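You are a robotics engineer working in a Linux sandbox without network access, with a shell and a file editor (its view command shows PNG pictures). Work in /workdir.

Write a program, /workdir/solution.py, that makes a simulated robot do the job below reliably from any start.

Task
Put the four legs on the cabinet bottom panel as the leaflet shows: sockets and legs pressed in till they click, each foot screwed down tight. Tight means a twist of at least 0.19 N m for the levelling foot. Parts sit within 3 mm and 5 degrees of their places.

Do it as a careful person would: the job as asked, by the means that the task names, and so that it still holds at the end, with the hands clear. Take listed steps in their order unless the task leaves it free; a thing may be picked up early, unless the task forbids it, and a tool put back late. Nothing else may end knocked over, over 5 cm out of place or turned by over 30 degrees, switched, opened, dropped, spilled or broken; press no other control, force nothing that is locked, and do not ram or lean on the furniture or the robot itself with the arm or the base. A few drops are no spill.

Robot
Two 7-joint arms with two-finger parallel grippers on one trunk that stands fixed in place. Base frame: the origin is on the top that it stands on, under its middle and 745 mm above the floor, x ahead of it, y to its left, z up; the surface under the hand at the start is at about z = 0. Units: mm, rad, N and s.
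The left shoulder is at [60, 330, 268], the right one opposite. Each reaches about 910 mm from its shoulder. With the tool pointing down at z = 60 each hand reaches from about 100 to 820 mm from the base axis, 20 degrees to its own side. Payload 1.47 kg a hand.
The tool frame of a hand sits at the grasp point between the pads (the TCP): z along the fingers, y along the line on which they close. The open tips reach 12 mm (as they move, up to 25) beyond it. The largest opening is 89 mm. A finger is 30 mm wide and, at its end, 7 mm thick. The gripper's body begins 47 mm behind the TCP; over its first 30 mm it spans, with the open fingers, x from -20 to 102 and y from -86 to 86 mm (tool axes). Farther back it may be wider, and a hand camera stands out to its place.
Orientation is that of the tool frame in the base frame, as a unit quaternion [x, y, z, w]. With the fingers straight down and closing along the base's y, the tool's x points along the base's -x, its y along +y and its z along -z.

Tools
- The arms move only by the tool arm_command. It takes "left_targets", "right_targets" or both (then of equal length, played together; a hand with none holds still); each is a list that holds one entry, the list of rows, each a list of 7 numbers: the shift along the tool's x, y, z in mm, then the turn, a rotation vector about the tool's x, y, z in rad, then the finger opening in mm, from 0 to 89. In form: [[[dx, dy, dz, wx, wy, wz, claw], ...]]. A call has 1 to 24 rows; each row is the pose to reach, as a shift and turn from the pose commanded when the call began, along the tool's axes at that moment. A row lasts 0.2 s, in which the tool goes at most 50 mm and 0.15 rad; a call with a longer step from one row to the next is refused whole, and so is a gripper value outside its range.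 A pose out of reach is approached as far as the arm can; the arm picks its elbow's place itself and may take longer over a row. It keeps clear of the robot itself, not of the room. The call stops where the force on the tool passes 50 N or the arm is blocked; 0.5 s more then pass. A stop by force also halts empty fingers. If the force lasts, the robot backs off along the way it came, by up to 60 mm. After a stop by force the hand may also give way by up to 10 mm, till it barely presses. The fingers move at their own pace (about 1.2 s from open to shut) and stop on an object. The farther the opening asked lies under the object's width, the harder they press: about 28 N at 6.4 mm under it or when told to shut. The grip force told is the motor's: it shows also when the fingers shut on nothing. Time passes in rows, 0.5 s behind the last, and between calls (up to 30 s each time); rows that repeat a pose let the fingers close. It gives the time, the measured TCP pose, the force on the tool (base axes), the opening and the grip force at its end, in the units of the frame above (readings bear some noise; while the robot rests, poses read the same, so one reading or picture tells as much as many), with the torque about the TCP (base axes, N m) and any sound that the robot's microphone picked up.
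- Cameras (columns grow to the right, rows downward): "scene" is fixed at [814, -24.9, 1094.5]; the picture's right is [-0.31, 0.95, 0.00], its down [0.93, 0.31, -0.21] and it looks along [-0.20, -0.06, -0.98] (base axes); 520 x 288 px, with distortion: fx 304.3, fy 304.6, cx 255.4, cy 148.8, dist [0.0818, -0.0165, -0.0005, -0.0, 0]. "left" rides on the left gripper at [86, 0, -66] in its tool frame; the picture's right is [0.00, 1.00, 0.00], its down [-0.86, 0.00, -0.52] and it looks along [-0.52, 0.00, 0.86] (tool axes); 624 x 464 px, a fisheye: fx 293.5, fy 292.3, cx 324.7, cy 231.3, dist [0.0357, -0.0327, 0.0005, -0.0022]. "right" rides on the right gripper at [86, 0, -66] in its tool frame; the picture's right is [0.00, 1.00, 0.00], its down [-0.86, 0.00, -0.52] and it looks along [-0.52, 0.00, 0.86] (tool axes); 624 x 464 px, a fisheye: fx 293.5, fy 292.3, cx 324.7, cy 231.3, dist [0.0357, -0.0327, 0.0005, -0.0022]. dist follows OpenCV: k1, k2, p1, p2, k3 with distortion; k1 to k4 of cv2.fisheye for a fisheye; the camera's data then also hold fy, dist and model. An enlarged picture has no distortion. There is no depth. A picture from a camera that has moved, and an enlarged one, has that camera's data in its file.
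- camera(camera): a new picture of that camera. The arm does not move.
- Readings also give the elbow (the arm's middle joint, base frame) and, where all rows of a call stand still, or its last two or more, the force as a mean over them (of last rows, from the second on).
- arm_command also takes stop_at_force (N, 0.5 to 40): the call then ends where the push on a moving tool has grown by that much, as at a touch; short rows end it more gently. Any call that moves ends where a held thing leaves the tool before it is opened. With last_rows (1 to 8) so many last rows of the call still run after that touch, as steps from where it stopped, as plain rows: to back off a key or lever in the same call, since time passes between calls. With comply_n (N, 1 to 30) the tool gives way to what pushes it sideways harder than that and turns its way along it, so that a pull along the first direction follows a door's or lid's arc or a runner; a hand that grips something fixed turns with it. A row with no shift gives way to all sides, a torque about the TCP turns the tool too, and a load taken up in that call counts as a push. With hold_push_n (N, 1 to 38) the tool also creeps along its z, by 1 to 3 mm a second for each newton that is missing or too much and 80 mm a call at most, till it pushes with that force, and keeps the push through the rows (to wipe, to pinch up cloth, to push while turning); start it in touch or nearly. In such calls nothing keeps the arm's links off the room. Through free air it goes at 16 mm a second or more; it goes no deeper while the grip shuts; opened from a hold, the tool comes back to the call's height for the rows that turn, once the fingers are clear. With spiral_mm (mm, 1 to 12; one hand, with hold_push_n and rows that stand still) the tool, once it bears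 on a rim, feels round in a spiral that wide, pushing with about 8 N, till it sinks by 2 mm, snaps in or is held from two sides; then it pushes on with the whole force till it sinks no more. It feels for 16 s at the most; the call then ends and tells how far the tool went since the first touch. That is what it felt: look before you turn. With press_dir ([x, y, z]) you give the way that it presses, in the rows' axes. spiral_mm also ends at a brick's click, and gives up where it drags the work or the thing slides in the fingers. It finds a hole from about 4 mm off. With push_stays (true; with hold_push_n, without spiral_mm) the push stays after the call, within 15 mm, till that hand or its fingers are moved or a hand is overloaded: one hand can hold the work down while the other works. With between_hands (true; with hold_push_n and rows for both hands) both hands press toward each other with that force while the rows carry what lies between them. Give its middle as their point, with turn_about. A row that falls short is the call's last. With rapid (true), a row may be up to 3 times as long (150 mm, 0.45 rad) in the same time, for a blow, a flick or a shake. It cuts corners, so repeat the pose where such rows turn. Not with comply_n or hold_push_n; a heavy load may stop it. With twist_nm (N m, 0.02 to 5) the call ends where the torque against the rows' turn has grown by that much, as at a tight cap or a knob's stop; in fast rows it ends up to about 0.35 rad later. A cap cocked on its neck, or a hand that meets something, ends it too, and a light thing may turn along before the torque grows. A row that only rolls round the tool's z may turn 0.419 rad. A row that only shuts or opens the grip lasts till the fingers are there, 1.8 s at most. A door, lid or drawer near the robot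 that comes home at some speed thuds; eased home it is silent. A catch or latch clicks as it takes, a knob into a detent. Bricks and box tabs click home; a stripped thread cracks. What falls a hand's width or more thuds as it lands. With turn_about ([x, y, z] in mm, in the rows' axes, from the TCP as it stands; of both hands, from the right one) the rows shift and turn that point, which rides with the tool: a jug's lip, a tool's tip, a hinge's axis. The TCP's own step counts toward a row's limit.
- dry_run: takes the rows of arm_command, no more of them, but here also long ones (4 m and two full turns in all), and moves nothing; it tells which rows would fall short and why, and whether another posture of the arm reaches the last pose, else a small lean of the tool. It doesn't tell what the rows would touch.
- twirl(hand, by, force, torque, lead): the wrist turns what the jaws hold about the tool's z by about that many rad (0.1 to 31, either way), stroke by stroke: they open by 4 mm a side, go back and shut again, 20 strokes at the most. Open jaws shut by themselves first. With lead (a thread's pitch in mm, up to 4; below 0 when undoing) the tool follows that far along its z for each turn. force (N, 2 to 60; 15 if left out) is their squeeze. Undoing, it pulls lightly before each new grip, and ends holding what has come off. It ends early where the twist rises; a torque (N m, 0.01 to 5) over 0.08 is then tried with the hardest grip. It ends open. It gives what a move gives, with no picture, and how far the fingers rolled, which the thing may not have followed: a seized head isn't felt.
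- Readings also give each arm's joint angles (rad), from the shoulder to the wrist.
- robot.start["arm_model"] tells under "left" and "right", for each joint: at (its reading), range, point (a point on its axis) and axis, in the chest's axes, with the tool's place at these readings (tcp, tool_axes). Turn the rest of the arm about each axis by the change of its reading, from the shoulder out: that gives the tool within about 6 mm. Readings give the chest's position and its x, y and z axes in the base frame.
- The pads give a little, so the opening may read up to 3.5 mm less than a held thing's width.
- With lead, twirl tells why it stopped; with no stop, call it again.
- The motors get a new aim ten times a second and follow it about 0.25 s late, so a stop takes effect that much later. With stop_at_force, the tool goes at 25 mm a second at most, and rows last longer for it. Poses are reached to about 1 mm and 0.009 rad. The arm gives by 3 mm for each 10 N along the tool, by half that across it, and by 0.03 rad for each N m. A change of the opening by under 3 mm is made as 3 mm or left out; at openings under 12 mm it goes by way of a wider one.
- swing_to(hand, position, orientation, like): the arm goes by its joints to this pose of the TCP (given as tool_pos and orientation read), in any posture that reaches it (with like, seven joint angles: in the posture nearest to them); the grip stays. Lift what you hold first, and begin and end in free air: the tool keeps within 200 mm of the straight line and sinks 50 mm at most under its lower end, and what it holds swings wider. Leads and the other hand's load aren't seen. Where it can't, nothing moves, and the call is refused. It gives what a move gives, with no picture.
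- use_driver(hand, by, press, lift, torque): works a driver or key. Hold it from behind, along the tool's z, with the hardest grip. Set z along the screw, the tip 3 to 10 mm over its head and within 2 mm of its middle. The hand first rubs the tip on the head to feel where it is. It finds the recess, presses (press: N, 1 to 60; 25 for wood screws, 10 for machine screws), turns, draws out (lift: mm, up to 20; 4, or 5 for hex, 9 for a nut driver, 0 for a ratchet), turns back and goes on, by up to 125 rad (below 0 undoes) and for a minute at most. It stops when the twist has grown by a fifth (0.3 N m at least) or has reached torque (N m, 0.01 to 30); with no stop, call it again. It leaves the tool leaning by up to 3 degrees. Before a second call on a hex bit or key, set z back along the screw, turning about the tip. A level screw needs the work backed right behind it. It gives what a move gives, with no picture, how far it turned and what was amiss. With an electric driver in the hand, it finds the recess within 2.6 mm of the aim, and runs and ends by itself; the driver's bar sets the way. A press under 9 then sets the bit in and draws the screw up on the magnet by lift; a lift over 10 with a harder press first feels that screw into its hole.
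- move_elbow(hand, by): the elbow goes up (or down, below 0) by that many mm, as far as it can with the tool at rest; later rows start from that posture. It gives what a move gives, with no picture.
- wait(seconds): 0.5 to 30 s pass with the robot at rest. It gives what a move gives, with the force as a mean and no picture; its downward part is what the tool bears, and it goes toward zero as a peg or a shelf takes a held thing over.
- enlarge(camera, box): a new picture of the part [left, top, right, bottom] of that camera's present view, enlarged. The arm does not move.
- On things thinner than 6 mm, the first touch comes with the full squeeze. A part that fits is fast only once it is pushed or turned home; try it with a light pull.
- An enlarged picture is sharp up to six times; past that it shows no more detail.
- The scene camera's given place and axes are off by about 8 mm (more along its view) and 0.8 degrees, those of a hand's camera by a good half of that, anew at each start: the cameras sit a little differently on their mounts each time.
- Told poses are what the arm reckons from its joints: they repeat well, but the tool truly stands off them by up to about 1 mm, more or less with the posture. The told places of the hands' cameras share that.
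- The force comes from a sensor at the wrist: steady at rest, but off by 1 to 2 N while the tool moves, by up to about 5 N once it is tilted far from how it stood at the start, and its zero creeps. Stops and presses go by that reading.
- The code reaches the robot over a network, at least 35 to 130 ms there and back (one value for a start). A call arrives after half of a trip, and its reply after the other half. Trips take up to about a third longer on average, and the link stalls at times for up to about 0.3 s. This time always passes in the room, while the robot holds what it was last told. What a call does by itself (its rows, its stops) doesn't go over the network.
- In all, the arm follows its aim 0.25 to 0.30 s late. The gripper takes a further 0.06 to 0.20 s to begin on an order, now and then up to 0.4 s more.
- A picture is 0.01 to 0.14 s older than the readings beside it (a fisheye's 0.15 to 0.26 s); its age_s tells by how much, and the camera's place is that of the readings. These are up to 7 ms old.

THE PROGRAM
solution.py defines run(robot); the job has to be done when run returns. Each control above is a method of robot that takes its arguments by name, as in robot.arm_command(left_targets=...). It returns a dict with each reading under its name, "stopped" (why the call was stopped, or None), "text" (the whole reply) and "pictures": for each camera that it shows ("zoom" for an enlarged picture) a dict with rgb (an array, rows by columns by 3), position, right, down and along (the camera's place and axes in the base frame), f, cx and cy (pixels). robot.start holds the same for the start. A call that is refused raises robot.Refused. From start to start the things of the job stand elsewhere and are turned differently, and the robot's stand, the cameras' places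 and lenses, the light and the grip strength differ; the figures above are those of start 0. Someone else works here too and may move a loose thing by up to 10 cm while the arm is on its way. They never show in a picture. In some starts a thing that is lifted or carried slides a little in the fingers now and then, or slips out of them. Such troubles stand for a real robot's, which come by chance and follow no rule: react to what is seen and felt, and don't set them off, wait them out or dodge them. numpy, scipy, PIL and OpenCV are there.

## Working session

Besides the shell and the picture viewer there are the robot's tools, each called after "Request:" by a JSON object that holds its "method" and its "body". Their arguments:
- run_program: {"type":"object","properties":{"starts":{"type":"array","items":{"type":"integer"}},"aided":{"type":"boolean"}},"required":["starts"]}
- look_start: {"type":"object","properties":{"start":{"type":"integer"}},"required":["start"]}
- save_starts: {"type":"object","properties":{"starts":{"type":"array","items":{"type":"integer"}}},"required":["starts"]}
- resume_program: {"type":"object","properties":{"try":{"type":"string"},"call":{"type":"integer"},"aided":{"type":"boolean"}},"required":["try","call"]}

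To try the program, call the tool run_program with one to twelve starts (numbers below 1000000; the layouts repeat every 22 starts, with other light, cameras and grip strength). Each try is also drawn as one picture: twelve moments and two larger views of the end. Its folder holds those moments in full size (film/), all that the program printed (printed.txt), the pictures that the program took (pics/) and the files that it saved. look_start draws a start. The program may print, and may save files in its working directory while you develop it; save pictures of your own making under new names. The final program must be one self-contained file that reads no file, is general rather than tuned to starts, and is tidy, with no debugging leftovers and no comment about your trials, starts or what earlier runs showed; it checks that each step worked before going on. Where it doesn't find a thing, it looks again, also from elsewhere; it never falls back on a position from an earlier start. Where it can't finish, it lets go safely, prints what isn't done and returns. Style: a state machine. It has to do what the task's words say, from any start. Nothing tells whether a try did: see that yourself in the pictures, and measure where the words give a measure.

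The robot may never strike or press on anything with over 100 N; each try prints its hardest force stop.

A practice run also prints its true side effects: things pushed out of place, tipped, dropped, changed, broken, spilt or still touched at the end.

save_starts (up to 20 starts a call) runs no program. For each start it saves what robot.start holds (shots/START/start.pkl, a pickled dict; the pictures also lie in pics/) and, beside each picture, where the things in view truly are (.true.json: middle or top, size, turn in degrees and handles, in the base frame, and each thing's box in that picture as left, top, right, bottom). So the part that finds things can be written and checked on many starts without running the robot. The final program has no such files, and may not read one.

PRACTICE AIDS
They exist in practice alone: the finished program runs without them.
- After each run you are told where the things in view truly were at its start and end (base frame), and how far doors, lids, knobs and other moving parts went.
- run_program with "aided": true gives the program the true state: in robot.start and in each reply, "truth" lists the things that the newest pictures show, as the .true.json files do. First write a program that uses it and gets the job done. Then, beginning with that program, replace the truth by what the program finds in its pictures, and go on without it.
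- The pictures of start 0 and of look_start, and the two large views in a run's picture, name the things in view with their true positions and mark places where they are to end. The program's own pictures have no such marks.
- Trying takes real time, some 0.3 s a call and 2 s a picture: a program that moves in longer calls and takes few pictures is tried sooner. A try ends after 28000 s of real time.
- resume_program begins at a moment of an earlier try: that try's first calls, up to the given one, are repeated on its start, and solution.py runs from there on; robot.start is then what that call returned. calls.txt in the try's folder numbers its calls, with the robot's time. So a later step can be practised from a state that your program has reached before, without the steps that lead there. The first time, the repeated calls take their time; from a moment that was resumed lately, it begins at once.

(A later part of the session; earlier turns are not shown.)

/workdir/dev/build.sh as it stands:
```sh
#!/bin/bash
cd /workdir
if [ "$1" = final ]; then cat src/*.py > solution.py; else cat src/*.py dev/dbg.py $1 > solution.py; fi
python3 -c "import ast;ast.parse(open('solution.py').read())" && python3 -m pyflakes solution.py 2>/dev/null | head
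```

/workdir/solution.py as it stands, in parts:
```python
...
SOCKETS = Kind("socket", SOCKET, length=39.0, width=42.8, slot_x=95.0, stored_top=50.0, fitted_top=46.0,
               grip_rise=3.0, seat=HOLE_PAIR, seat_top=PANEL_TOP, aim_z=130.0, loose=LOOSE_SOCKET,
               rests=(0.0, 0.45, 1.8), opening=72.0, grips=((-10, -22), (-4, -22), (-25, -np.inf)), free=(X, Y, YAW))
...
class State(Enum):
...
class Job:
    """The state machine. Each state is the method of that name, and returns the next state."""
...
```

Request:
{"method": "run_program", "body": {"starts": [200,201,202,203,204,205,206,207,208,209,210]}}

```text
start 200: the program ran to its end; ended at 805 s after 561 calls; force stops 0; side effects: none; picture: runs/061_start200/film.png
truly, at the start (base frame, mm): leg socket middle [580.0, -471.0, 31.0], turned 90.0 degrees; cabinet leg middle [390.0, -471.0, 59.0], turned 90.0 degrees; levelling foot middle [485.0, -471.0, 27.0], turned 90.0 degrees; leg socket middle [580.0, -379.0, 31.0], turned 90.0 degrees; cabinet leg middle [390.0, -379.0, 59.0], turned 90.0 degrees; levelling foot middle [485.0, -379.0, 27.0], turned 90.0 degrees; leg socket middle [580.0, 229.0, 31.0], turned 90.0 degrees; cabinet leg middle [390.0, 229.0, 59.0], turned 90.0 degrees; levelling foot middle [485.0, 229.0, 27.0], turned 90.0 degrees; leg socket middle [580.0, 321.0, 31.0], turned 90.0 degrees; cabinet leg middle [390.0, 321.0, 59.0], turned 90.0 degrees; levelling foot middle [485.0, 321.0, 27.0], turned 90.0 degrees; leg holder middle [485.0, 275.0, 11.0], turned 90.0 degrees; cabinet bottom panel middle [485.0, -75.0, 9.0], turned 90.0 degrees; cabinet base leaflet middle [201.0, -48.0, 133.0], turned 85.0 degrees; leg holder middle [485.0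, -425.0, 11.0], turned 90.0 degrees
truly, at the end (base frame, mm): leg socket middle [405.0, -245.0, 27.0], turned 90.0 degrees; cabinet leg middle [405.0, -245.0, 79.0], turned 90.0 degrees; levelling foot middle [405.0, -245.0, 129.0], turned 100.0 degrees; leg socket middle [565.0, -245.0, 27.0], turned 90.0 degrees; cabinet leg middle [565.0, -245.0, 79.0], turned 90.0 degrees; levelling foot middle [565.0, -245.0, 129.0], turned 100.0 degrees; leg socket middle [565.0, 95.0, 27.0], turned 90.0 degrees; cabinet leg middle [565.0, 95.0, 79.0], turned 90.0 degrees; levelling foot middle [565.0, 95.0, 129.0], turned 100.0 degrees; leg socket middle [405.0, 95.0, 27.0], turned 90.0 degrees; cabinet leg middle [405.0, 95.0, 79.0], turned 90.0 degrees; levelling foot middle [405.0, 95.0, 129.0], turned 100.0 degrees; leg holder middle [485.0, -425.0, 11.0], turned 90.0 degrees; leg holder middle [485.0, 275.0, 11.0], turned 90.0 degrees
truly, parts that move: vice handle turns from 0 (shut) to 4900 (open) degrees: 0 at the start, 0 to 0 on the way, 0 at the end

start 201: the program ran to its end; ended at 809 s after 568 calls; force stops 0; side effects: none; picture: runs/061_start201/film.png
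truly, at the start (base frame, mm): leg socket middle [580.0, -471.0, 31.0], turned 90.0 degrees; cabinet leg middle [390.0, -471.0, 59.0], turned 90.0 degrees; levelling foot middle [485.0, -471.0, 27.0], turned 90.0 degrees; leg socket middle [580.0, -379.0, 31.0], turned 90.0 degrees; cabinet leg middle [390.0, -379.0, 59.0], turned 90.0 degrees; levelling foot middle [485.0, -379.0, 27.0], turned 90.0 degrees; leg socket middle [580.0, 229.0, 31.0], turned 90.0 degrees; cabinet leg middle [390.0, 229.0, 59.0], turned 90.0 degrees; levelling foot middle [485.0, 229.0, 27.0], turned 90.0 degrees; leg socket middle [580.0, 321.0, 31.0], turned 90.0 degrees; cabinet leg middle [390.0, 321.0, 59.0], turned 90.0 degrees; levelling foot middle [485.0, 321.0, 27.0], turned 90.0 degrees; leg holder middle [485.0, 275.0, 11.0], turned 90.0 degrees; cabinet bottom panel middle [485.0, -75.0, 9.0], turned 90.0 degrees; cabinet base leaflet middle [196.0, -58.0, 133.0], turned 85.0 degrees; leg holder middle [485.0, -425.0, 11.0], turned 90.0 degrees
truly, at the end (base frame, mm): leg socket middle [404.0, -245.0, 27.0], turned 90.0 degrees; cabinet leg middle [404.0, -245.0, 79.0], turned 77.0 degrees; levelling foot middle [404.0, -245.0, 129.0], turned 88.0 degrees; leg socket middle [564.0, -246.0, 27.0], turned 90.0 degrees; cabinet leg middle [564.0, -246.0, 79.0], turned 85.0 degrees; levelling foot middle [564.0, -246.0, 129.0], turned 102.0 degrees; leg socket middle [565.0, 94.0, 27.0], turned 90.0 degrees; cabinet leg middle [565.0, 94.0, 79.0], turned 90.0 degrees; levelling foot middle [565.0, 94.0, 129.0], turned 99.0 degrees; leg socket middle [405.0, 94.0, 27.0], turned 90.0 degrees; cabinet leg middle [405.0, 95.0, 79.0], turned 90.0 degrees; levelling foot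 middle [405.0, 95.0, 129.0], turned 99.0 degrees; leg holder middle [485.0, -425.0, 11.0], turned 90.0 degrees; leg holder middle [485.0, 275.0, 11.0], turned 90.0 degrees
truly, parts that move: vice handle turns from 0 (shut) to 4900 (open) degrees: 0 at the start, 0 to 0 on the way, 0 at the end

start 202: the program ran to its end; ended at 842 s after 603 calls; force stops 0; side effects: none; picture: runs/061_start202/film.png
truly, at the start (base frame, mm): leg socket middle [580.0, -471.0, 31.0], turned 90.0 degrees; cabinet leg middle [390.0, -471.0, 59.0], turned 90.0 degrees; levelling foot middle [485.0, -471.0, 27.0], turned 90.0 degrees; leg socket middle [580.0, -379.0, 31.0], turned 90.0 degrees; cabinet leg middle [390.0, -379.0, 59.0], turned 90.0 degrees; levelling foot middle [485.0, -379.0, 27.0], turned 90.0 degrees; leg socket middle [573.0, 243.0, 31.0], turned 91.0 degrees; cabinet leg middle [383.0, 240.0, 59.0], turned 91.0 degrees; levelling foot middle [478.0, 241.0, 27.0], turned 91.0 degrees; leg socket middle [572.0, 335.0, 31.0], turned 91.0 degrees; cabinet leg middle [382.0, 332.0, 59.0], turned 91.0 degrees; levelling foot middle [477.0, 333.0, 27.0], turned 91.0 degrees; leg holder middle [485.0, -425.0, 11.0], turned 90.0 degrees; cabinet base leaflet middle [192.0, -38.0, 133.0], turned 87.0 degrees; cabinet bottom panel middle [485.0, -75.0, 9.0], turned 90.0 degrees; leg holder middle [477.0, 287.0, 11.0], turned 91.0 degrees
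truly, at the end (base frame, mm): leg socket middle [405.0, -245.0, 27.0], turned 90.0 degrees; cabinet leg middle [405.0, -245.0, 79.0], turned 90.0 degrees; levelling foot middle [405.0, -245.0, 129.0], turned 98.0 degrees; leg socket middle [565.0, -245.0, 27.0], turned 90.0 degrees; cabinet leg middle [565.0, -245.0, 79.0], turned 90.0 degrees; levelling foot middle [565.0, -245.0, 129.0], turned 97.0 degrees; leg socket middle [565.0, 94.0, 27.0], turned 90.0 degrees; cabinet leg middle [565.0, 95.0, 79.0], turned 90.0 degrees; levelling foot middle [565.0, 95.0, 129.0], turned 100.0 degrees; leg socket middle [405.0, 95.0, 27.0], turned 90.0 degrees; cabinet leg middle [405.0, 95.0, 79.0], turned 95.0 degrees; levelling foot middle [405.0, 95.0, 129.0], turned 102.0 degrees; leg holder middle [485.0, -425.0, 11.0], turned 90.0 degrees; leg holder middle [477.0, 287.0, 11.0], turned 91.0 degrees
truly, parts that move: vice handle turns from 0 (shut) to 4900 (open) degrees: 0 at the start, 0 to 0 on the way, 0 at the end
At the far right foot: its stud doesn't go in
At the far right foot: its stud doesn't go in
At the far right foot: its stud doesn't go in
At the far right foot: its stud doesn't go in
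At the far right foot: its stud doesn't go in
At the far right foot: its stud doesn't go in

start 203: the program ran to its end; ended at 766 s after 554 calls; force stops 0; side effects: none; picture: runs/061_start203/film.png
truly, at the start (base frame, mm): leg socket middle [580.0, -471.0, 31.0], turned 90.0 degrees; cabinet leg middle [390.0, -471.0, 59.0], turned 90.0 degrees; levelling foot middle [485.0, -471.0, 27.0], turned 90.0 degrees; leg socket middle [580.0, -379.0, 31.0], turned 90.0 degrees; cabinet leg middle [390.0, -379.0, 59.0], turned 90.0 degrees; levelling foot middle [485.0, -379.0, 27.0], turned 90.0 degrees; leg socket middle [556.0, 238.0, 31.0], turned 87.0 degrees; cabinet leg middle [366.0, 248.0, 59.0], turned 87.0 degrees; levelling foot middle [461.0, 243.0, 27.0], turned 87.0 degrees; leg socket middle [560.0, 330.0, 31.0], turned 87.0 degrees; cabinet leg middle [371.0, 340.0, 59.0], turned 87.0 degrees; levelling foot middle [465.0, 335.0, 27.0], turned 87.0 degrees; leg holder middle [463.0, 289.0, 11.0], turned 87.0 degrees; cabinet bottom panel middle [485.0, -75.0, 9.0], turned 90.0 degrees; cabinet base leaflet middle [189.0, -37.0, 133.0], turned 91.0 degrees; leg holder middle [485.0, -425.0, 11.0], turned 90.0 degrees
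truly, at the end (base frame, mm): leg socket middle [404.0, -245.0, 27.0], turned 90.0 degrees; cabinet leg middle [404.0, -245.0, 79.0], turned 90.0 degrees; levelling foot middle [404.0, -245.0, 129.0], turned 99.0 degrees; leg socket middle [564.0, -244.0, 27.0], turned 90.0 degrees; cabinet leg middle [565.0, -245.0, 79.0], turned 79.0 degrees; levelling foot middle [565.0, -245.0, 129.0], turned 89.0 degrees; leg socket middle [564.0, 95.0, 27.0], turned 90.0 degrees; cabinet leg middle [564.0, 95.0, 79.0], turned 90.0 degrees; levelling foot middle [564.0, 95.0, 129.0], turned 99.0 degrees; leg socket middle [404.0, 95.0, 27.0], turned 90.0 degrees; cabinet leg middle [404.0, 95.0, 79.0], turned 90.0 degrees; levelling foot middle [404.0, 95.0, 129.0], turned 99.0 degrees; leg holder middle [485.0, -425.0, 11.0], turned 90.0 degrees; leg holder middle [463.0, 289.0, 11.0], turned 87.0 degrees
truly, parts that move: vice handle turns from 0 (shut) to 4900 (open) degrees: 0 at the start, 0 to 0 on the way, 0 at the end

start 204: the program ran to its end; ended at 749 s after 537 calls; force stops 0; side effects: none; picture: runs/061_start204/film.png
truly, at the start (base frame, mm): leg socket middle [589.0, -478.0, 31.0], turned 96.0 degrees; cabinet leg middle [400.0, -496.0, 59.0], turned 96.0 degrees; levelling foot middle [494.0, -487.0, 27.0], turned 96.0 degrees; leg socket middle [580.0, -386.0, 31.0], turned 96.0 degrees; cabinet leg middle [391.0, -405.0, 59.0], turned 96.0 degrees; levelling foot middle [485.0, -396.0, 27.0], turned 96.0 degrees; leg socket middle [577.0, 233.0, 31.0], turned 87.0 degrees; cabinet leg middle [387.0, 244.0, 59.0], turned 87.0 degrees; levelling foot middle [482.0, 238.0, 27.0], turned 87.0 degrees; leg socket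 middle [582.0, 325.0, 31.0], turned 87.0 degrees; cabinet leg middle [392.0, 336.0, 59.0], turned 87.0 degrees; levelling foot middle [487.0, 330.0, 27.0], turned 87.0 degrees; leg holder middle [490.0, -441.0, 11.0], turned 96.0 degrees; leg holder middle [485.0, 284.0, 11.0], turned 87.0 degrees; cabinet bottom panel middle [485.0, -75.0, 9.0], turned 90.0 degrees; cabinet base leaflet middle [193.0, -24.0, 133.0], turned 81.0 degrees
truly, at the end (base frame, mm): leg socket middle [405.0, -245.0, 27.0], turned 90.0 degrees; cabinet leg middle [405.0, -245.0, 79.0], turned 98.0 degrees; levelling foot middle [405.0, -245.0, 129.0], turned 99.0 degrees; leg socket middle [565.0, -245.0, 27.0], turned 90.0 degrees; cabinet leg middle [565.0, -245.0, 79.0], turned 63.0 degrees; levelling foot middle [565.0, -245.0, 129.0], turned 73.0 degrees; leg socket middle [565.0, 95.0, 27.0], turned 90.0 degrees; cabinet leg middle [565.0, 95.0, 79.0], turned 90.0 degrees; levelling foot middle [565.0, 95.0, 129.0], turned 100.0 degrees; leg socket middle [405.0, 95.0, 27.0], turned 90.0 degrees; cabinet leg middle [405.0, 95.0, 79.0], turned 90.0 degrees; levelling foot middle [405.0, 95.0, 129.0], turned 101.0 degrees; leg holder middle [490.0, -442.0, 11.0], turned 96.0 degrees; leg holder middle [485.0, 284.0, 11.0], turned 87.0 degrees
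truly, parts that move: vice handle turns from 0 (shut) to 4900 (open) degrees: 0 at the start, 0 to 0 on the way, 0 at the end

start 205: the program ran to its end; ended at 762 s after 546 calls; force stops 0; side effects: none; picture: runs/061_start205/film.png
truly, at the start (base frame, mm): leg socket middle [587.0, -473.0, 31.0], turned 91.0 degrees; cabinet leg middle [397.0, -476.0, 59.0], turned 91.0 degrees; levelling foot middle [492.0, -475.0, 27.0], turned 91.0 degrees; leg socket middle [585.0, -381.0, 31.0], turned 91.0 degrees; cabinet leg middle [395.0, -384.0, 59.0], turned 91.0 degrees; levelling foot middle [490.0, -383.0, 27.0], turned 91.0 degrees; leg socket middle [569.0, 237.0, 31.0], turned 89.0 degrees; cabinet leg middle [379.0, 242.0, 59.0], turned 89.0 degrees; levelling foot middle [474.0, 240.0, 27.0], turned 89.0 degrees; leg socket middle [571.0, 329.0, 31.0], turned 89.0 degrees; cabinet leg middle [381.0, 334.0, 59.0], turned 89.0 degrees; levelling foot middle [476.0, 331.0, 27.0], turned 89.0 degrees; cabinet base leaflet middle [182.0, -46.0, 133.0], turned 92.0 degrees; leg holder middle [475.0, 286.0, 11.0], turned 89.0 degrees; cabinet bottom panel middle [485.0, -75.0, 9.0], turned 90.0 degrees; leg holder middle [491.0, -429.0, 11.0], turned 91.0 degrees
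truly, at the end (base frame, mm): leg socket middle [405.0, -245.0, 27.0], turned 90.0 degrees; cabinet leg middle [405.0, -245.0, 79.0], turned 90.0 degrees; levelling foot middle [405.0, -245.0, 129.0], turned 100.0 degrees; leg socket middle [565.0, -245.0, 27.0], turned 90.0 degrees; cabinet leg middle [565.0, -245.0, 79.0], turned 90.0 degrees; levelling foot middle [565.0, -245.0, 129.0], turned 100.0 degrees; leg socket middle [565.0, 95.0, 27.0], turned 90.0 degrees; cabinet leg middle [565.0, 95.0, 79.0], turned 90.0 degrees; levelling foot middle [565.0, 95.0, 129.0], turned 99.0 degrees; leg socket middle [405.0, 95.0, 27.0], turned 90.0 degrees; cabinet leg middle [405.0, 95.0, 79.0], turned 90.0 degrees; levelling foot middle [405.0, 95.0, 129.0], turned 101.0 degrees; leg holder middle [475.0, 285.0, 11.0], turned 89.0 degrees; leg holder middle [491.0, -429.0, 11.0], turned 91.0 degrees
truly, parts that move: vice handle turns from 0 (shut) to 4900 (open) degrees: 0 at the start, 0 to 0 on the way, 0 at the end

start 206: the program ran to its end; ended at 835 s after 553 calls; force stops 0; side effects: none; picture: runs/061_start206/film.png
truly, at the start (base frame, mm): leg socket middle [582.0, -595.0, 31.0], turned 84.0 degrees; cabinet leg middle [393.0, -575.0, 59.0], turned 84.0 degrees; levelling foot middle [487.0, -585.0, 27.0], turned 84.0 degrees; leg socket middle [591.0, -504.0, 31.0], turned 84.0 degrees; cabinet leg middle [403.0, -484.0, 59.0], turned 84.0 degrees; levelling foot middle [497.0, -494.0, 27.0], turned 84.0 degrees; leg socket middle [578.0, 134.0, 31.0], turned 86.0 degrees; cabinet leg middle [388.0, 148.0, 59.0], turned 86.0 degrees; levelling foot middle [483.0, 141.0, 27.0], turned 86.0 degrees; leg socket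 middle [584.0, 226.0, 31.0], turned 86.0 degrees; cabinet leg middle [395.0, 239.0, 59.0], turned 86.0 degrees; levelling foot middle [489.0, 233.0, 27.0], turned 86.0 degrees; cabinet bottom panel middle [485.0, -175.0, 9.0], turned 90.0 degrees; cabinet base leaflet middle [196.0, -52.0, 133.0], turned 89.0 degrees; leg holder middle [486.0, 187.0, 11.0], turned 86.0 degrees; leg holder middle [492.0, -540.0, 11.0], turned 84.0 degrees
truly, at the end (base frame, mm): leg socket middle [404.0, -345.0, 27.0], turned 90.0 degrees; cabinet leg middle [404.0, -345.0, 79.0], turned 90.0 degrees; levelling foot middle [404.0, -345.0, 129.0], turned 100.0 degrees; leg socket middle [564.0, -345.0, 27.0], turned 90.0 degrees; cabinet leg middle [564.0, -345.0, 79.0], turned 90.0 degrees; levelling foot middle [564.0, -345.0, 129.0], turned 102.0 degrees; leg socket middle [565.0, -6.0, 27.0], turned 90.0 degrees; cabinet leg middle [565.0, -5.0, 79.0], turned 90.0 degrees; levelling foot middle [565.0, -5.0, 129.0], turned 99.0 degrees; leg socket middle [405.0, -5.0, 27.0], turned 90.0 degrees; cabinet leg middle [405.0, -5.0, 79.0], turned 90.0 degrees; levelling foot middle [405.0, -5.0, 129.0], turned 101.0 degrees; leg holder middle [492.0, -540.0, 11.0], turned 84.0 degrees; leg holder middle [486.0, 187.0, 11.0], turned 86.0 degrees; cabinet base leaflet middle [196.0, -52.0, 133.0], turned 89.0 degrees

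start 207: the program ran to its end; ended at 411 s after 317 calls; force stops 12, the hardest at 67 N; side effects: none; picture: runs/061_start207/film.png
truly, at the start (base frame, mm): leg socket middle [580.0, -471.0, 31.0], turned 90.0 degrees; cabinet leg middle [390.0, -471.0, 59.0], turned 90.0 degrees; levelling foot middle [485.0, -471.0, 27.0], turned 90.0 degrees; leg socket middle [580.0, -379.0, 31.0], turned 90.0 degrees; cabinet leg middle [390.0, -379.0, 59.0], turned 90.0 degrees; levelling foot middle [485.0, -379.0, 27.0], turned 90.0 degrees; leg socket middle [585.0, 235.0, 31.0], turned 89.0 degrees; cabinet leg middle [395.0, 238.0, 59.0], turned 89.0 degrees; levelling foot middle [490.0, 237.0, 27.0], turned 89.0 degrees; leg socket middle [586.0, 327.0, 31.0], turned 89.0 degrees; cabinet leg middle [396.0, 330.0, 59.0], turned 89.0 degrees; levelling foot middle [491.0, 329.0, 27.0], turned 89.0 degrees; cabinet bottom panel middle [485.0, -75.0, 9.0], turned 90.0 degrees; leg holder middle [490.0, 283.0, 11.0], turned 89.0 degrees; leg holder middle [485.0, -425.0, 11.0], turned 90.0 degrees; cabinet base leaflet middle [183.0, -50.0, 133.0], turned 87.0 degrees
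truly, at the end (base frame, mm): leg socket middle [379.0, -249.0, 27.0], turned 87.0 degrees; cabinet leg middle [390.0, -471.0, 59.0], turned 90.0 degrees; levelling foot middle [485.0, -471.0, 27.0], turned 90.0 degrees; leg socket middle [539.0, -257.0, 27.0], turned 87.0 degrees; cabinet leg middle [390.0, -379.0, 59.0], turned 90.0 degrees; levelling foot middle [485.0, -379.0, 27.0], turned 90.0 degrees; leg socket middle [555.0, 82.0, 27.0], turned 87.0 degrees; cabinet leg middle [395.0, 238.0, 59.0], turned 89.0 degrees; levelling foot middle [490.0, 237.0, 27.0], turned 89.0 degrees; leg socket middle [396.0, 90.0, 27.0], turned 87.0 degrees; cabinet leg middle [396.0, 330.0, 59.0], turned 89.0 degrees; levelling foot middle [491.0, 329.0, 27.0], turned 89.0 degrees; leg holder middle [485.0, -425.0, 11.0], turned 90.0 degrees; leg holder middle [490.0, 283.0, 11.0], turned 89.0 degrees
At the near right socket: stopped in row 7 (right hand): the force on the tool passed its limit at 50 N (the readings are from after the stop); the commanded pose is now the measured one
At the near right socket: stopped in row 3 (right hand): the force on the tool passed its limit at 58 N (the readings are from after the stop); the commanded pose is now the measured one
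At the near right socket: stopped in row 7 (right hand): the force on the tool passed its limit at 53 N (the readings are from after the stop); the commanded pose is now the measured one
At the near right socket: stopped in row 3 (right hand): the force on the tool passed its limit at 53 N (the readings are from after the stop); the commanded pose is now the measured one
At the near right socket: stopped in row 3 (right hand): the force on the tool passed its limit at 51 N (the readings are from after the stop); the commanded pose is now the measured one
At the near right socket: stopped in row 7 (right hand): the force on the tool passed its limit at 54 N (the readings are from after the stop); the commanded pose is now the measured one
At the near right socket: stopped in row 3 (right hand): the force on the tool passed its limit at 65 N (the readings are from after the stop); the commanded pose is now the measured one
At the near right socket: stopped in row 3 (right hand): the force on the tool passed its limit at 52 N (the readings are from after the stop); the commanded pose is now the measured one
At the near right socket: stopped in row 3 (right hand): the force on the tool passed its limit at 57 N (the readings are from after the stop); the commanded pose is now the measured one
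At the near right socket: stopped in row 3 (right hand): the force on the tool passed its limit at 61 N (the readings are from after the stop); the commanded pose is now the measured one
At the near right socket: stopped in row 7 (right hand): the force on the tool passed its limit at 53 N (the readings are from after the stop); the commanded pose is now the measured one
At the near right socket: stopped in row 3 (right hand): the force on the tool passed its limit at 67 N (the readings are from after the stop); the commanded pose is now the measured one
Not done: the near right socket, the far left leg, the near left leg, the far right leg, the near right leg, the far left foot, the near left foot, the far right foot, the near right foot

start 208: the program ran to its end; ended at 796 s after 569 calls; force stops 0; side effects: none; picture: runs/061_start208/film.png
truly, at the start (base frame, mm): leg socket middle [580.0, -471.0, 31.0], turned 90.0 degrees; cabinet leg middle [390.0, -471.0, 59.0], turned 90.0 degrees; levelling foot middle [485.0, -471.0, 27.0], turned 90.0 degrees; leg socket middle [580.0, -379.0, 31.0], turned 90.0 degrees; cabinet leg middle [390.0, -379.0, 59.0], turned 90.0 degrees; levelling foot middle [485.0, -379.0, 27.0], turned 90.0 degrees; leg socket middle [566.0, 232.0, 31.0], turned 90.0 degrees; cabinet leg middle [376.0, 233.0, 59.0], turned 90.0 degrees; levelling foot middle [471.0, 232.0, 27.0], turned 90.0 degrees; leg socket middle [567.0, 324.0, 31.0], turned 90.0 degrees; cabinet leg middle [377.0, 325.0, 59.0], turned 90.0 degrees; levelling foot middle [472.0, 324.0, 27.0], turned 90.0 degrees; leg holder middle [472.0, 278.0, 11.0], turned 90.0 degrees; cabinet bottom panel middle [485.0, -75.0, 9.0], turned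 90.0 degrees; cabinet base leaflet middle [186.0, -41.0, 133.0], turned 95.0 degrees; leg holder middle [485.0, -425.0, 11.0], turned 90.0 degrees
truly, at the end (base frame, mm): leg socket middle [405.0, -245.0, 27.0], turned 90.0 degrees; cabinet leg middle [405.0, -245.0, 79.0], turned 90.0 degrees; levelling foot middle [405.0, -245.0, 129.0], turned 101.0 degrees; leg socket middle [565.0, -245.0, 27.0], turned 90.0 degrees; cabinet leg middle [565.0, -245.0, 79.0], turned 90.0 degrees; levelling foot middle [565.0, -245.0, 129.0], turned 92.0 degrees; leg socket middle [565.0, 95.0, 27.0], turned 90.0 degrees; cabinet leg middle [565.0, 95.0, 79.0], turned 88.0 degrees; levelling foot middle [565.0, 95.0, 129.0], turned 98.0 degrees; leg socket middle [405.0, 95.0, 27.0], turned 90.0 degrees; cabinet leg middle [405.0, 95.0, 79.0], turned 84.0 degrees; levelling foot middle [405.0, 95.0, 129.0], turned 92.0 degrees; leg holder middle [472.0, 278.0, 11.0], turned 90.0 degrees; leg holder middle [485.0, -426.0, 11.0], turned 90.0 degrees
truly, parts that move: vice handle turns from 0 (shut) to 4900 (open) degrees: 0 at the start, 0 to 0 on the way, 0 at the end

start 209: the program ran to its end; ended at 837 s after 571 calls; force stops 0; side effects: none; picture: runs/061_start209/film.png
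truly, at the start (base frame, mm): leg socket middle [580.0, -371.0, 31.0], turned 90.0 degrees; cabinet leg middle [390.0, -371.0, 59.0], turned 90.0 degrees; levelling foot middle [485.0, -371.0, 27.0], turned 90.0 degrees; leg socket middle [580.0, -279.0, 31.0], turned 90.0 degrees; cabinet leg middle [390.0, -279.0, 59.0], turned 90.0 degrees; levelling foot middle [485.0, -279.0, 27.0], turned 90.0 degrees; leg socket middle [558.0, 332.0, 31.0], turned 85.0 degrees; cabinet leg middle [369.0, 347.0, 59.0], turned 85.0 degrees; levelling foot middle [464.0, 339.0, 27.0], turned 85.0 degrees; leg socket middle [566.0, 423.0, 31.0], turned 85.0 degrees; cabinet leg middle [376.0, 439.0, 59.0], turned 85.0 degrees; levelling foot middle [471.0, 431.0, 27.0], turned 85.0 degrees; leg holder middle [485.0, -325.0, 11.0], turned 90.0 degrees; cabinet bottom panel middle [485.0, 25.0, 9.0], turned 90.0 degrees; leg holder middle [467.0, 385.0, 11.0], turned 85.0 degrees; cabinet base leaflet middle [190.0, -16.0, 133.0], turned 80.0 degrees
truly, at the end (base frame, mm): leg socket middle [404.0, -145.0, 27.0], turned 90.0 degrees; cabinet leg middle [404.0, -145.0, 79.0], turned 90.0 degrees; levelling foot middle [404.0, -145.0, 129.0], turned 98.0 degrees; leg socket middle [564.0, -145.0, 27.0], turned 90.0 degrees; cabinet leg middle [564.0, -145.0, 79.0], turned 67.0 degrees; levelling foot middle [564.0, -145.0, 129.0], turned 79.0 degrees; leg socket middle [564.0, 195.0, 27.0], turned 90.0 degrees; cabinet leg middle [564.0, 195.0, 79.0], turned 90.0 degrees; levelling foot middle [564.0, 195.0, 129.0], turned 100.0 degrees; leg socket middle [404.0, 195.0, 27.0], turned 90.0 degrees; cabinet leg middle [404.0, 195.0, 79.0], turned 90.0 degrees; levelling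 foot middle [404.0, 195.0, 129.0], turned 101.0 degrees; leg holder middle [467.0, 385.0, 11.0], turned 85.0 degrees; leg holder middle [485.0, -325.0, 11.0], turned 90.0 degrees

start 210: the program ran to its end; ended at 396 s after 296 calls; force stops 12, the hardest at 76 N; side effects: none; picture: runs/061_start210/film.png
truly, at the start (base frame, mm): leg socket middle [580.0, -471.0, 31.0], turned 90.0 degrees; cabinet leg middle [390.0, -471.0, 59.0], turned 90.0 degrees; levelling foot middle [485.0, -471.0, 27.0], turned 90.0 degrees; leg socket middle [580.0, -379.0, 31.0], turned 90.0 degrees; cabinet leg middle [390.0, -379.0, 59.0], turned 90.0 degrees; levelling foot middle [485.0, -379.0, 27.0], turned 90.0 degrees; leg socket middle [578.0, 233.0, 31.0], turned 86.0 degrees; cabinet leg middle [389.0, 246.0, 59.0], turned 86.0 degrees; levelling foot middle [483.0, 240.0, 27.0], turned 86.0 degrees; leg socket middle [585.0, 325.0, 31.0], turned 86.0 degrees; cabinet leg middle [395.0, 338.0, 59.0], turned 86.0 degrees; levelling foot middle [490.0, 332.0, 27.0], turned 86.0 degrees; cabinet base leaflet middle [233.0, -185.0, 133.0], turned 91.0 degrees; leg holder middle [485.0, -425.0, 11.0], turned 90.0 degrees; cabinet bottom panel middle [485.0, -75.0, 9.0], turned 90.0 degrees; leg holder middle [487.0, 286.0, 11.0], turned 86.0 degrees
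truly, at the end (base frame, mm): leg socket middle [389.0, -247.0, 27.0], turned 88.0 degrees; cabinet leg middle [390.0, -471.0, 59.0], turned 90.0 degrees; levelling foot middle [485.0, -471.0, 27.0], turned 90.0 degrees; leg socket middle [549.0, -252.0, 27.0], turned 88.0 degrees; cabinet leg middle [390.0, -379.0, 59.0], turned 90.0 degrees; levelling foot middle [485.0, -379.0, 27.0], turned 90.0 degrees; leg socket middle [559.0, 88.0, 27.0], turned 88.0 degrees; cabinet leg middle [389.0, 246.0, 59.0], turned 86.0 degrees; levelling foot middle [483.0, 240.0, 27.0], turned 86.0 degrees; leg socket middle [399.0, 92.0, 27.0], turned 88.0 degrees; cabinet leg middle [395.0, 338.0, 59.0], turned 86.0 degrees; levelling foot middle [490.0, 332.0, 27.0], turned 86.0 degrees; leg holder middle [485.0, -425.0, 11.0], turned 90.0 degrees; leg holder middle [487.0, 286.0, 11.0], turned 86.0 degrees; cabinet base leaflet middle [233.0, -185.0, 133.0], turned 91.0 degrees
At the near right socket: stopped in row 7 (right hand): the force on the tool passed its limit at 63 N (the readings are from after the stop); the commanded pose is now the measured one
At the near right socket: stopped in row 7 (right hand): the force on the tool passed its limit at 64 N (the readings are from after the stop); the commanded pose is now the measured one
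At the near right socket: stopped in row 4 (right hand): the force on the tool passed its limit at 50 N (the readings are from after the stop); the commanded pose is now the measured one
At the near right socket: stopped in row 7 (right hand): the force on the tool passed its limit at 60 N (the readings are from after the stop); the commanded pose is now the measured one
At the near right socket: stopped in row 7 (right hand): the force on the tool passed its limit at 53 N (the readings are from after the stop); the commanded pose is now the measured one
At the near right socket: stopped in row 6 (right hand): the force on the tool passed its limit at 58 N (the readings are from after the stop); the commanded pose is now the measured one
At the near right socket: stopped in row 3 (right hand): the force on the tool passed its limit at 53 N (the readings are from after the stop); the commanded pose is now the measured one
At the near right socket: stopped in row 3 (right hand): the force on the tool passed its limit at 50 N (the readings are from after the stop); the commanded pose is now the measured one
At the near right socket: stopped in row 7 (right hand): the force on the tool passed its limit at 54 N (the readings are from after the stop); the commanded pose is now the measured one
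At the near right socket: stopped in row 3 (right hand): the force on the tool passed its limit at 61 N (the readings are from after the stop); the commanded pose is now the measured one
At the near right socket: stopped in row 3 (right hand): the force on the tool passed its limit at 54 N (the readings are from after the stop); the commanded pose is now the measured one
At the near right socket: stopped in row 3 (right hand): the force on the tool passed its limit at 76 N (the readings are from after the stop); the commanded pose is now the measured one
Not done: the near right socket, the far left leg, the near left leg, the far right leg, the near right leg, the far left foot, the near left foot, the far right foot, the near right foot
```

View /workdir/runs/061_start207/film.png

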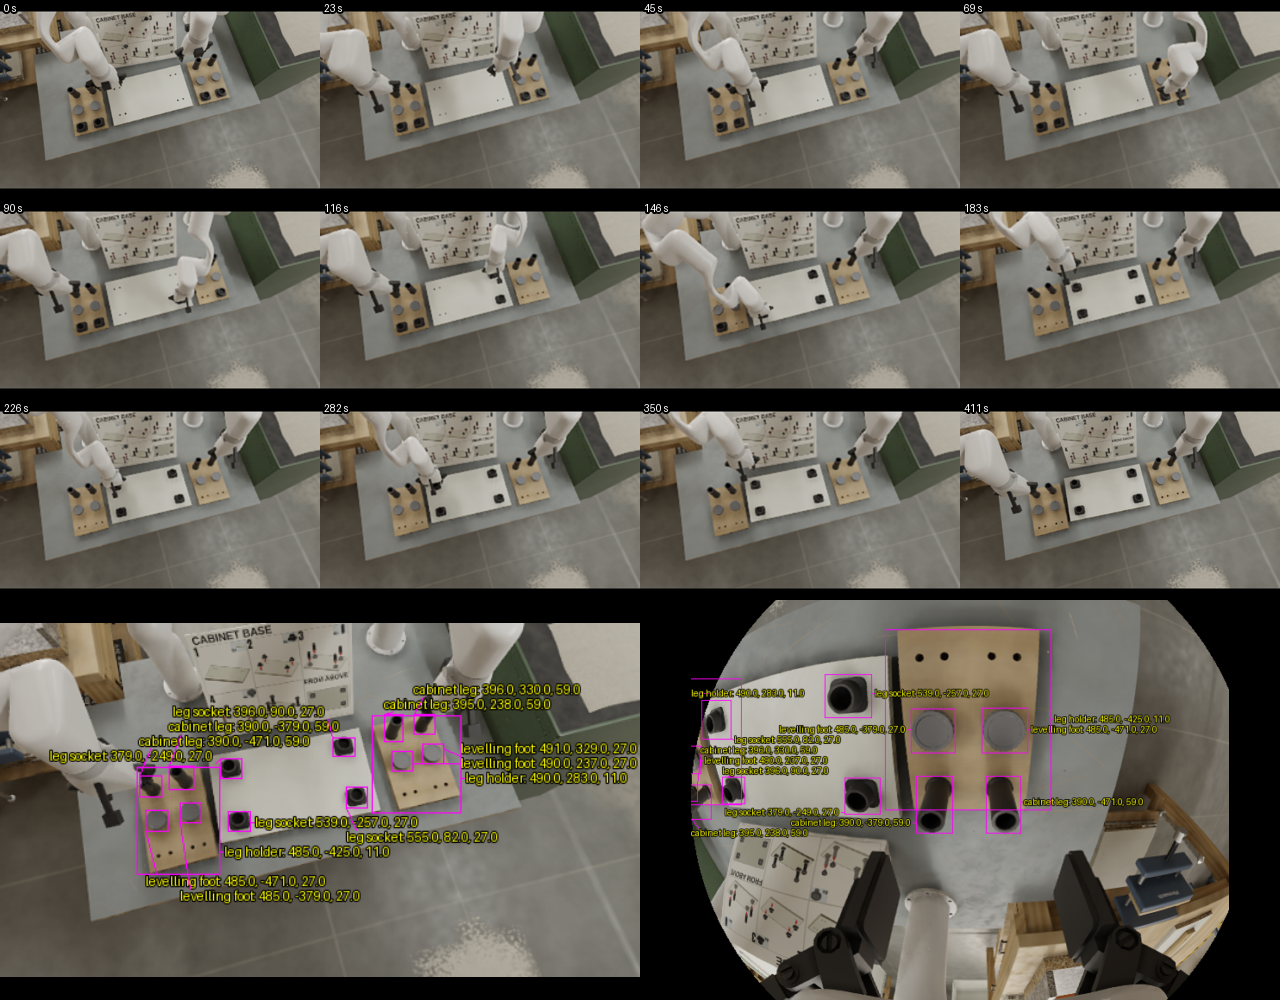

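```bash
cd /workdir; cp -r src /tmp/src_v061; ls runs/061_start207 runs/061_start207/pics | head -70; sed -n 95,135p runs/061_start207/calls.txt | cut -c1-250
```

```text
runs/061_start207:
calls.txt
film
film.png
pics
printed.txt
solution.py

runs/061_start207/pics:
000_left.json
000_left.png
000_right.json
000_right.png
000_scene.json
000_scene.png
010_left.json
010_left.png
012_left.json
012_left.png
016_left.json
016_left.png
020_left.json
020_left.png
024_left.json
024_left.png
027_left.json
027_left.png
031_left.json
031_left.png
036_left.json
036_left.png
039_right.json
039_right.png
042_right.json
042_right.png
046_right.json
046_right.png
051_right.json
051_right.png
054_right.json
054_right.png
057_right.json
057_right.png
061_right.json
061_right.png
066_right.json
066_right.png
070_left.json
070_left.png
073_left.json
073_left.png
081_left.json
081_left.png
084_left.json
084_left.png
094_left.json
094_left.png
099_left.json
099_left.png
102_left.json
102_left.png
110_left.json
110_left.png
113_left.json
113_left.png
123_left.json
123_left.png
128_right.json
128_right.png
132_right.json
95 114.4 s arm_command
96 116.4 s arm_command
97 118.4 s arm_command
98 120.4 s arm_command
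99 121.2 s arm_command
100 122.2 s arm_command
101 123.2 s arm_command
102 123.3 s camera
103 125.0 s arm_command
104 126.8 s arm_command
105 128.4 s arm_command
106 129.6 s arm_command
107 129.6 s camera
108 130.9 s arm_command
109 133.1 s arm_command
110 133.2 s camera
111 135.4 s arm_command
112 136.6 s arm_command
113 137.8 s arm_command
114 139.4 s arm_command
115 140.6 s arm_command
116 140.7 s camera
117 142.0 s arm_command
118 142.0 s camera
119 144.1 s arm_command
120 146.1 s arm_command
121 148.1 s arm_command
122 149.9 s arm_command
123 150.7 s arm_command
124 151.7 s arm_command
125 152.7 s arm_command
126 152.8 s camera
127 153.8 s arm_command
128 156.0 s arm_command
129 157.2 s arm_command
130 157.2 s camera
131 158.5 s arm_command
132 160.7 s arm_command
133 160.8 s camera
134 163.2 s arm_command
135 164.6 s arm_command
```

```bash
cd /workdir; dev/build.sh; cat >> dev/stop_after.py <<'E'
_plan = Job.plan
def _plan2(self):
    s = _plan(self)
    return State.PARK if self.task.kind is not SOCKETS else s
Job.plan = _plan2
MOST_VISITS = 3
E
dev/build.sh dev/stop_after.py; tail -3 solution.py
```

```text
    return State.PARK if self.task.kind is not SOCKETS else s
Job.plan = _plan2
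MOST_VISITS = 3
```

Request:
{"method": "run_program", "body": {"starts": [207,210], "aided": true}}

```text
start 207: the program ran to its end; ended at 185 s after 152 calls; force stops 0; side effects: none; picture: runs/062_start207/film.png
truly, at the start (base frame, mm): leg socket middle [580.0, -471.0, 31.0], turned 90.0 degrees; cabinet leg middle [390.0, -471.0, 59.0], turned 90.0 degrees; levelling foot middle [485.0, -471.0, 27.0], turned 90.0 degrees; leg socket middle [580.0, -379.0, 31.0], turned 90.0 degrees; cabinet leg middle [390.0, -379.0, 59.0], turned 90.0 degrees; levelling foot middle [485.0, -379.0, 27.0], turned 90.0 degrees; leg socket middle [585.0, 235.0, 31.0], turned 89.0 degrees; cabinet leg middle [395.0, 238.0, 59.0], turned 89.0 degrees; levelling foot middle [490.0, 237.0, 27.0], turned 89.0 degrees; leg socket middle [586.0, 327.0, 31.0], turned 89.0 degrees; cabinet leg middle [396.0, 330.0, 59.0], turned 89.0 degrees; levelling foot middle [491.0, 329.0, 27.0], turned 89.0 degrees; cabinet bottom panel middle [485.0, -75.0, 9.0], turned 90.0 degrees; leg holder middle [490.0, 283.0, 11.0], turned 89.0 degrees; leg holder middle [485.0, -425.0, 11.0], turned 90.0 degrees; cabinet base leaflet middle [183.0, -50.0, 133.0], turned 87.0 degrees
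truly, at the end (base frame, mm): leg socket middle [404.0, -245.0, 27.0], turned 90.0 degrees; cabinet leg middle [390.0, -472.0, 59.0], turned 90.0 degrees; levelling foot middle [485.0, -472.0, 27.0], turned 90.0 degrees; leg socket middle [564.0, -245.0, 27.0], turned 90.0 degrees; cabinet leg middle [390.0, -380.0, 59.0], turned 90.0 degrees; levelling foot middle [485.0, -380.0, 27.0], turned 90.0 degrees; leg socket middle [565.0, 94.0, 27.0], turned 90.0 degrees; cabinet leg middle [395.0, 238.0, 59.0], turned 89.0 degrees; levelling foot middle [490.0, 237.0, 27.0], turned 89.0 degrees; leg socket middle [405.0, 95.0, 27.0], turned 90.0 degrees; cabinet leg middle [396.0, 330.0, 59.0], turned 89.0 degrees; levelling foot middle [491.0, 329.0, 27.0], turned 89.0 degrees; leg holder middle [485.0, -426.0, 11.0], turned 90.0 degrees; leg holder middle [490.0, 283.0, 11.0], turned 89.0 degrees
calls 152 looks 36

start 210: the program ran to its end; ended at 228 s after 178 calls; force stops 3, the hardest at 61 N; side effects: none; picture: runs/062_start210/film.png
truly, at the start (base frame, mm): leg socket middle [580.0, -471.0, 31.0], turned 90.0 degrees; cabinet leg middle [390.0, -471.0, 59.0], turned 90.0 degrees; levelling foot middle [485.0, -471.0, 27.0], turned 90.0 degrees; leg socket middle [580.0, -379.0, 31.0], turned 90.0 degrees; cabinet leg middle [390.0, -379.0, 59.0], turned 90.0 degrees; levelling foot middle [485.0, -379.0, 27.0], turned 90.0 degrees; leg socket middle [578.0, 233.0, 31.0], turned 86.0 degrees; cabinet leg middle [389.0, 246.0, 59.0], turned 86.0 degrees; levelling foot middle [483.0, 240.0, 27.0], turned 86.0 degrees; leg socket middle [585.0, 325.0, 31.0], turned 86.0 degrees; cabinet leg middle [395.0, 338.0, 59.0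], turned 86.0 degrees; levelling foot middle [490.0, 332.0, 27.0], turned 86.0 degrees; cabinet base leaflet middle [233.0, -185.0, 133.0], turned 91.0 degrees; leg holder middle [485.0, -425.0, 11.0], turned 90.0 degrees; cabinet bottom panel middle [485.0, -75.0, 9.0], turned 90.0 degrees; leg holder middle [487.0, 286.0, 11.0], turned 86.0 degrees
truly, at the end (base frame, mm): leg socket middle [400.0, -246.0, 27.0], turned 89.0 degrees; cabinet leg middle [390.0, -471.0, 59.0], turned 90.0 degrees; levelling foot middle [485.0, -471.0, 27.0], turned 90.0 degrees; leg socket middle [560.0, -247.0, 27.0], turned 89.0 degrees; cabinet leg middle [390.0, -379.0, 59.0], turned 90.0 degrees; levelling foot middle [485.0, -379.0, 27.0], turned 90.0 degrees; leg socket middle [563.0, 92.0, 27.0], turned 89.0 degrees; cabinet leg middle [389.0, 246.0, 59.0], turned 86.0 degrees; levelling foot middle [483.0, 240.0, 27.0], turned 86.0 degrees; leg socket middle [403.0, 94.0, 27.0], turned 89.0 degrees; cabinet leg middle [395.0, 338.0, 59.0], turned 86.0 degrees; levelling foot middle [490.0, 332.0, 27.0], turned 86.0 degrees; leg holder middle [485.0, -425.0, 11.0], turned 90.0 degrees; leg holder middle [487.0, 286.0, 11.0], turned 86.0 degrees; cabinet base leaflet middle [233.0, -185.0, 133.0], turned 91.0 degrees
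  in press_socket # 142
At the near right socket: stopped in row 7 (right hand): the force on the tool passed its limit at 50 N (the readings are from after the stop); the commanded pose is now the measured one
  in press_socket # 155
At the near right socket: stopped in row 3 (right hand): the force on the tool passed its limit at 61 N (the readings are from after the stop); the commanded pose is now the measured one
  in press_socket # 167
At the near right socket: stopped in row 7 (right hand): the force on the tool passed its limit at 57 N (the readings are from after the stop); the commanded pose is now the measured one
Not done: the near right socket, the far left leg, the near left leg, the far right leg, the near right leg, the far left foot, the near left foot, the far right foot, the near right foot
calls 178 looks 40
```

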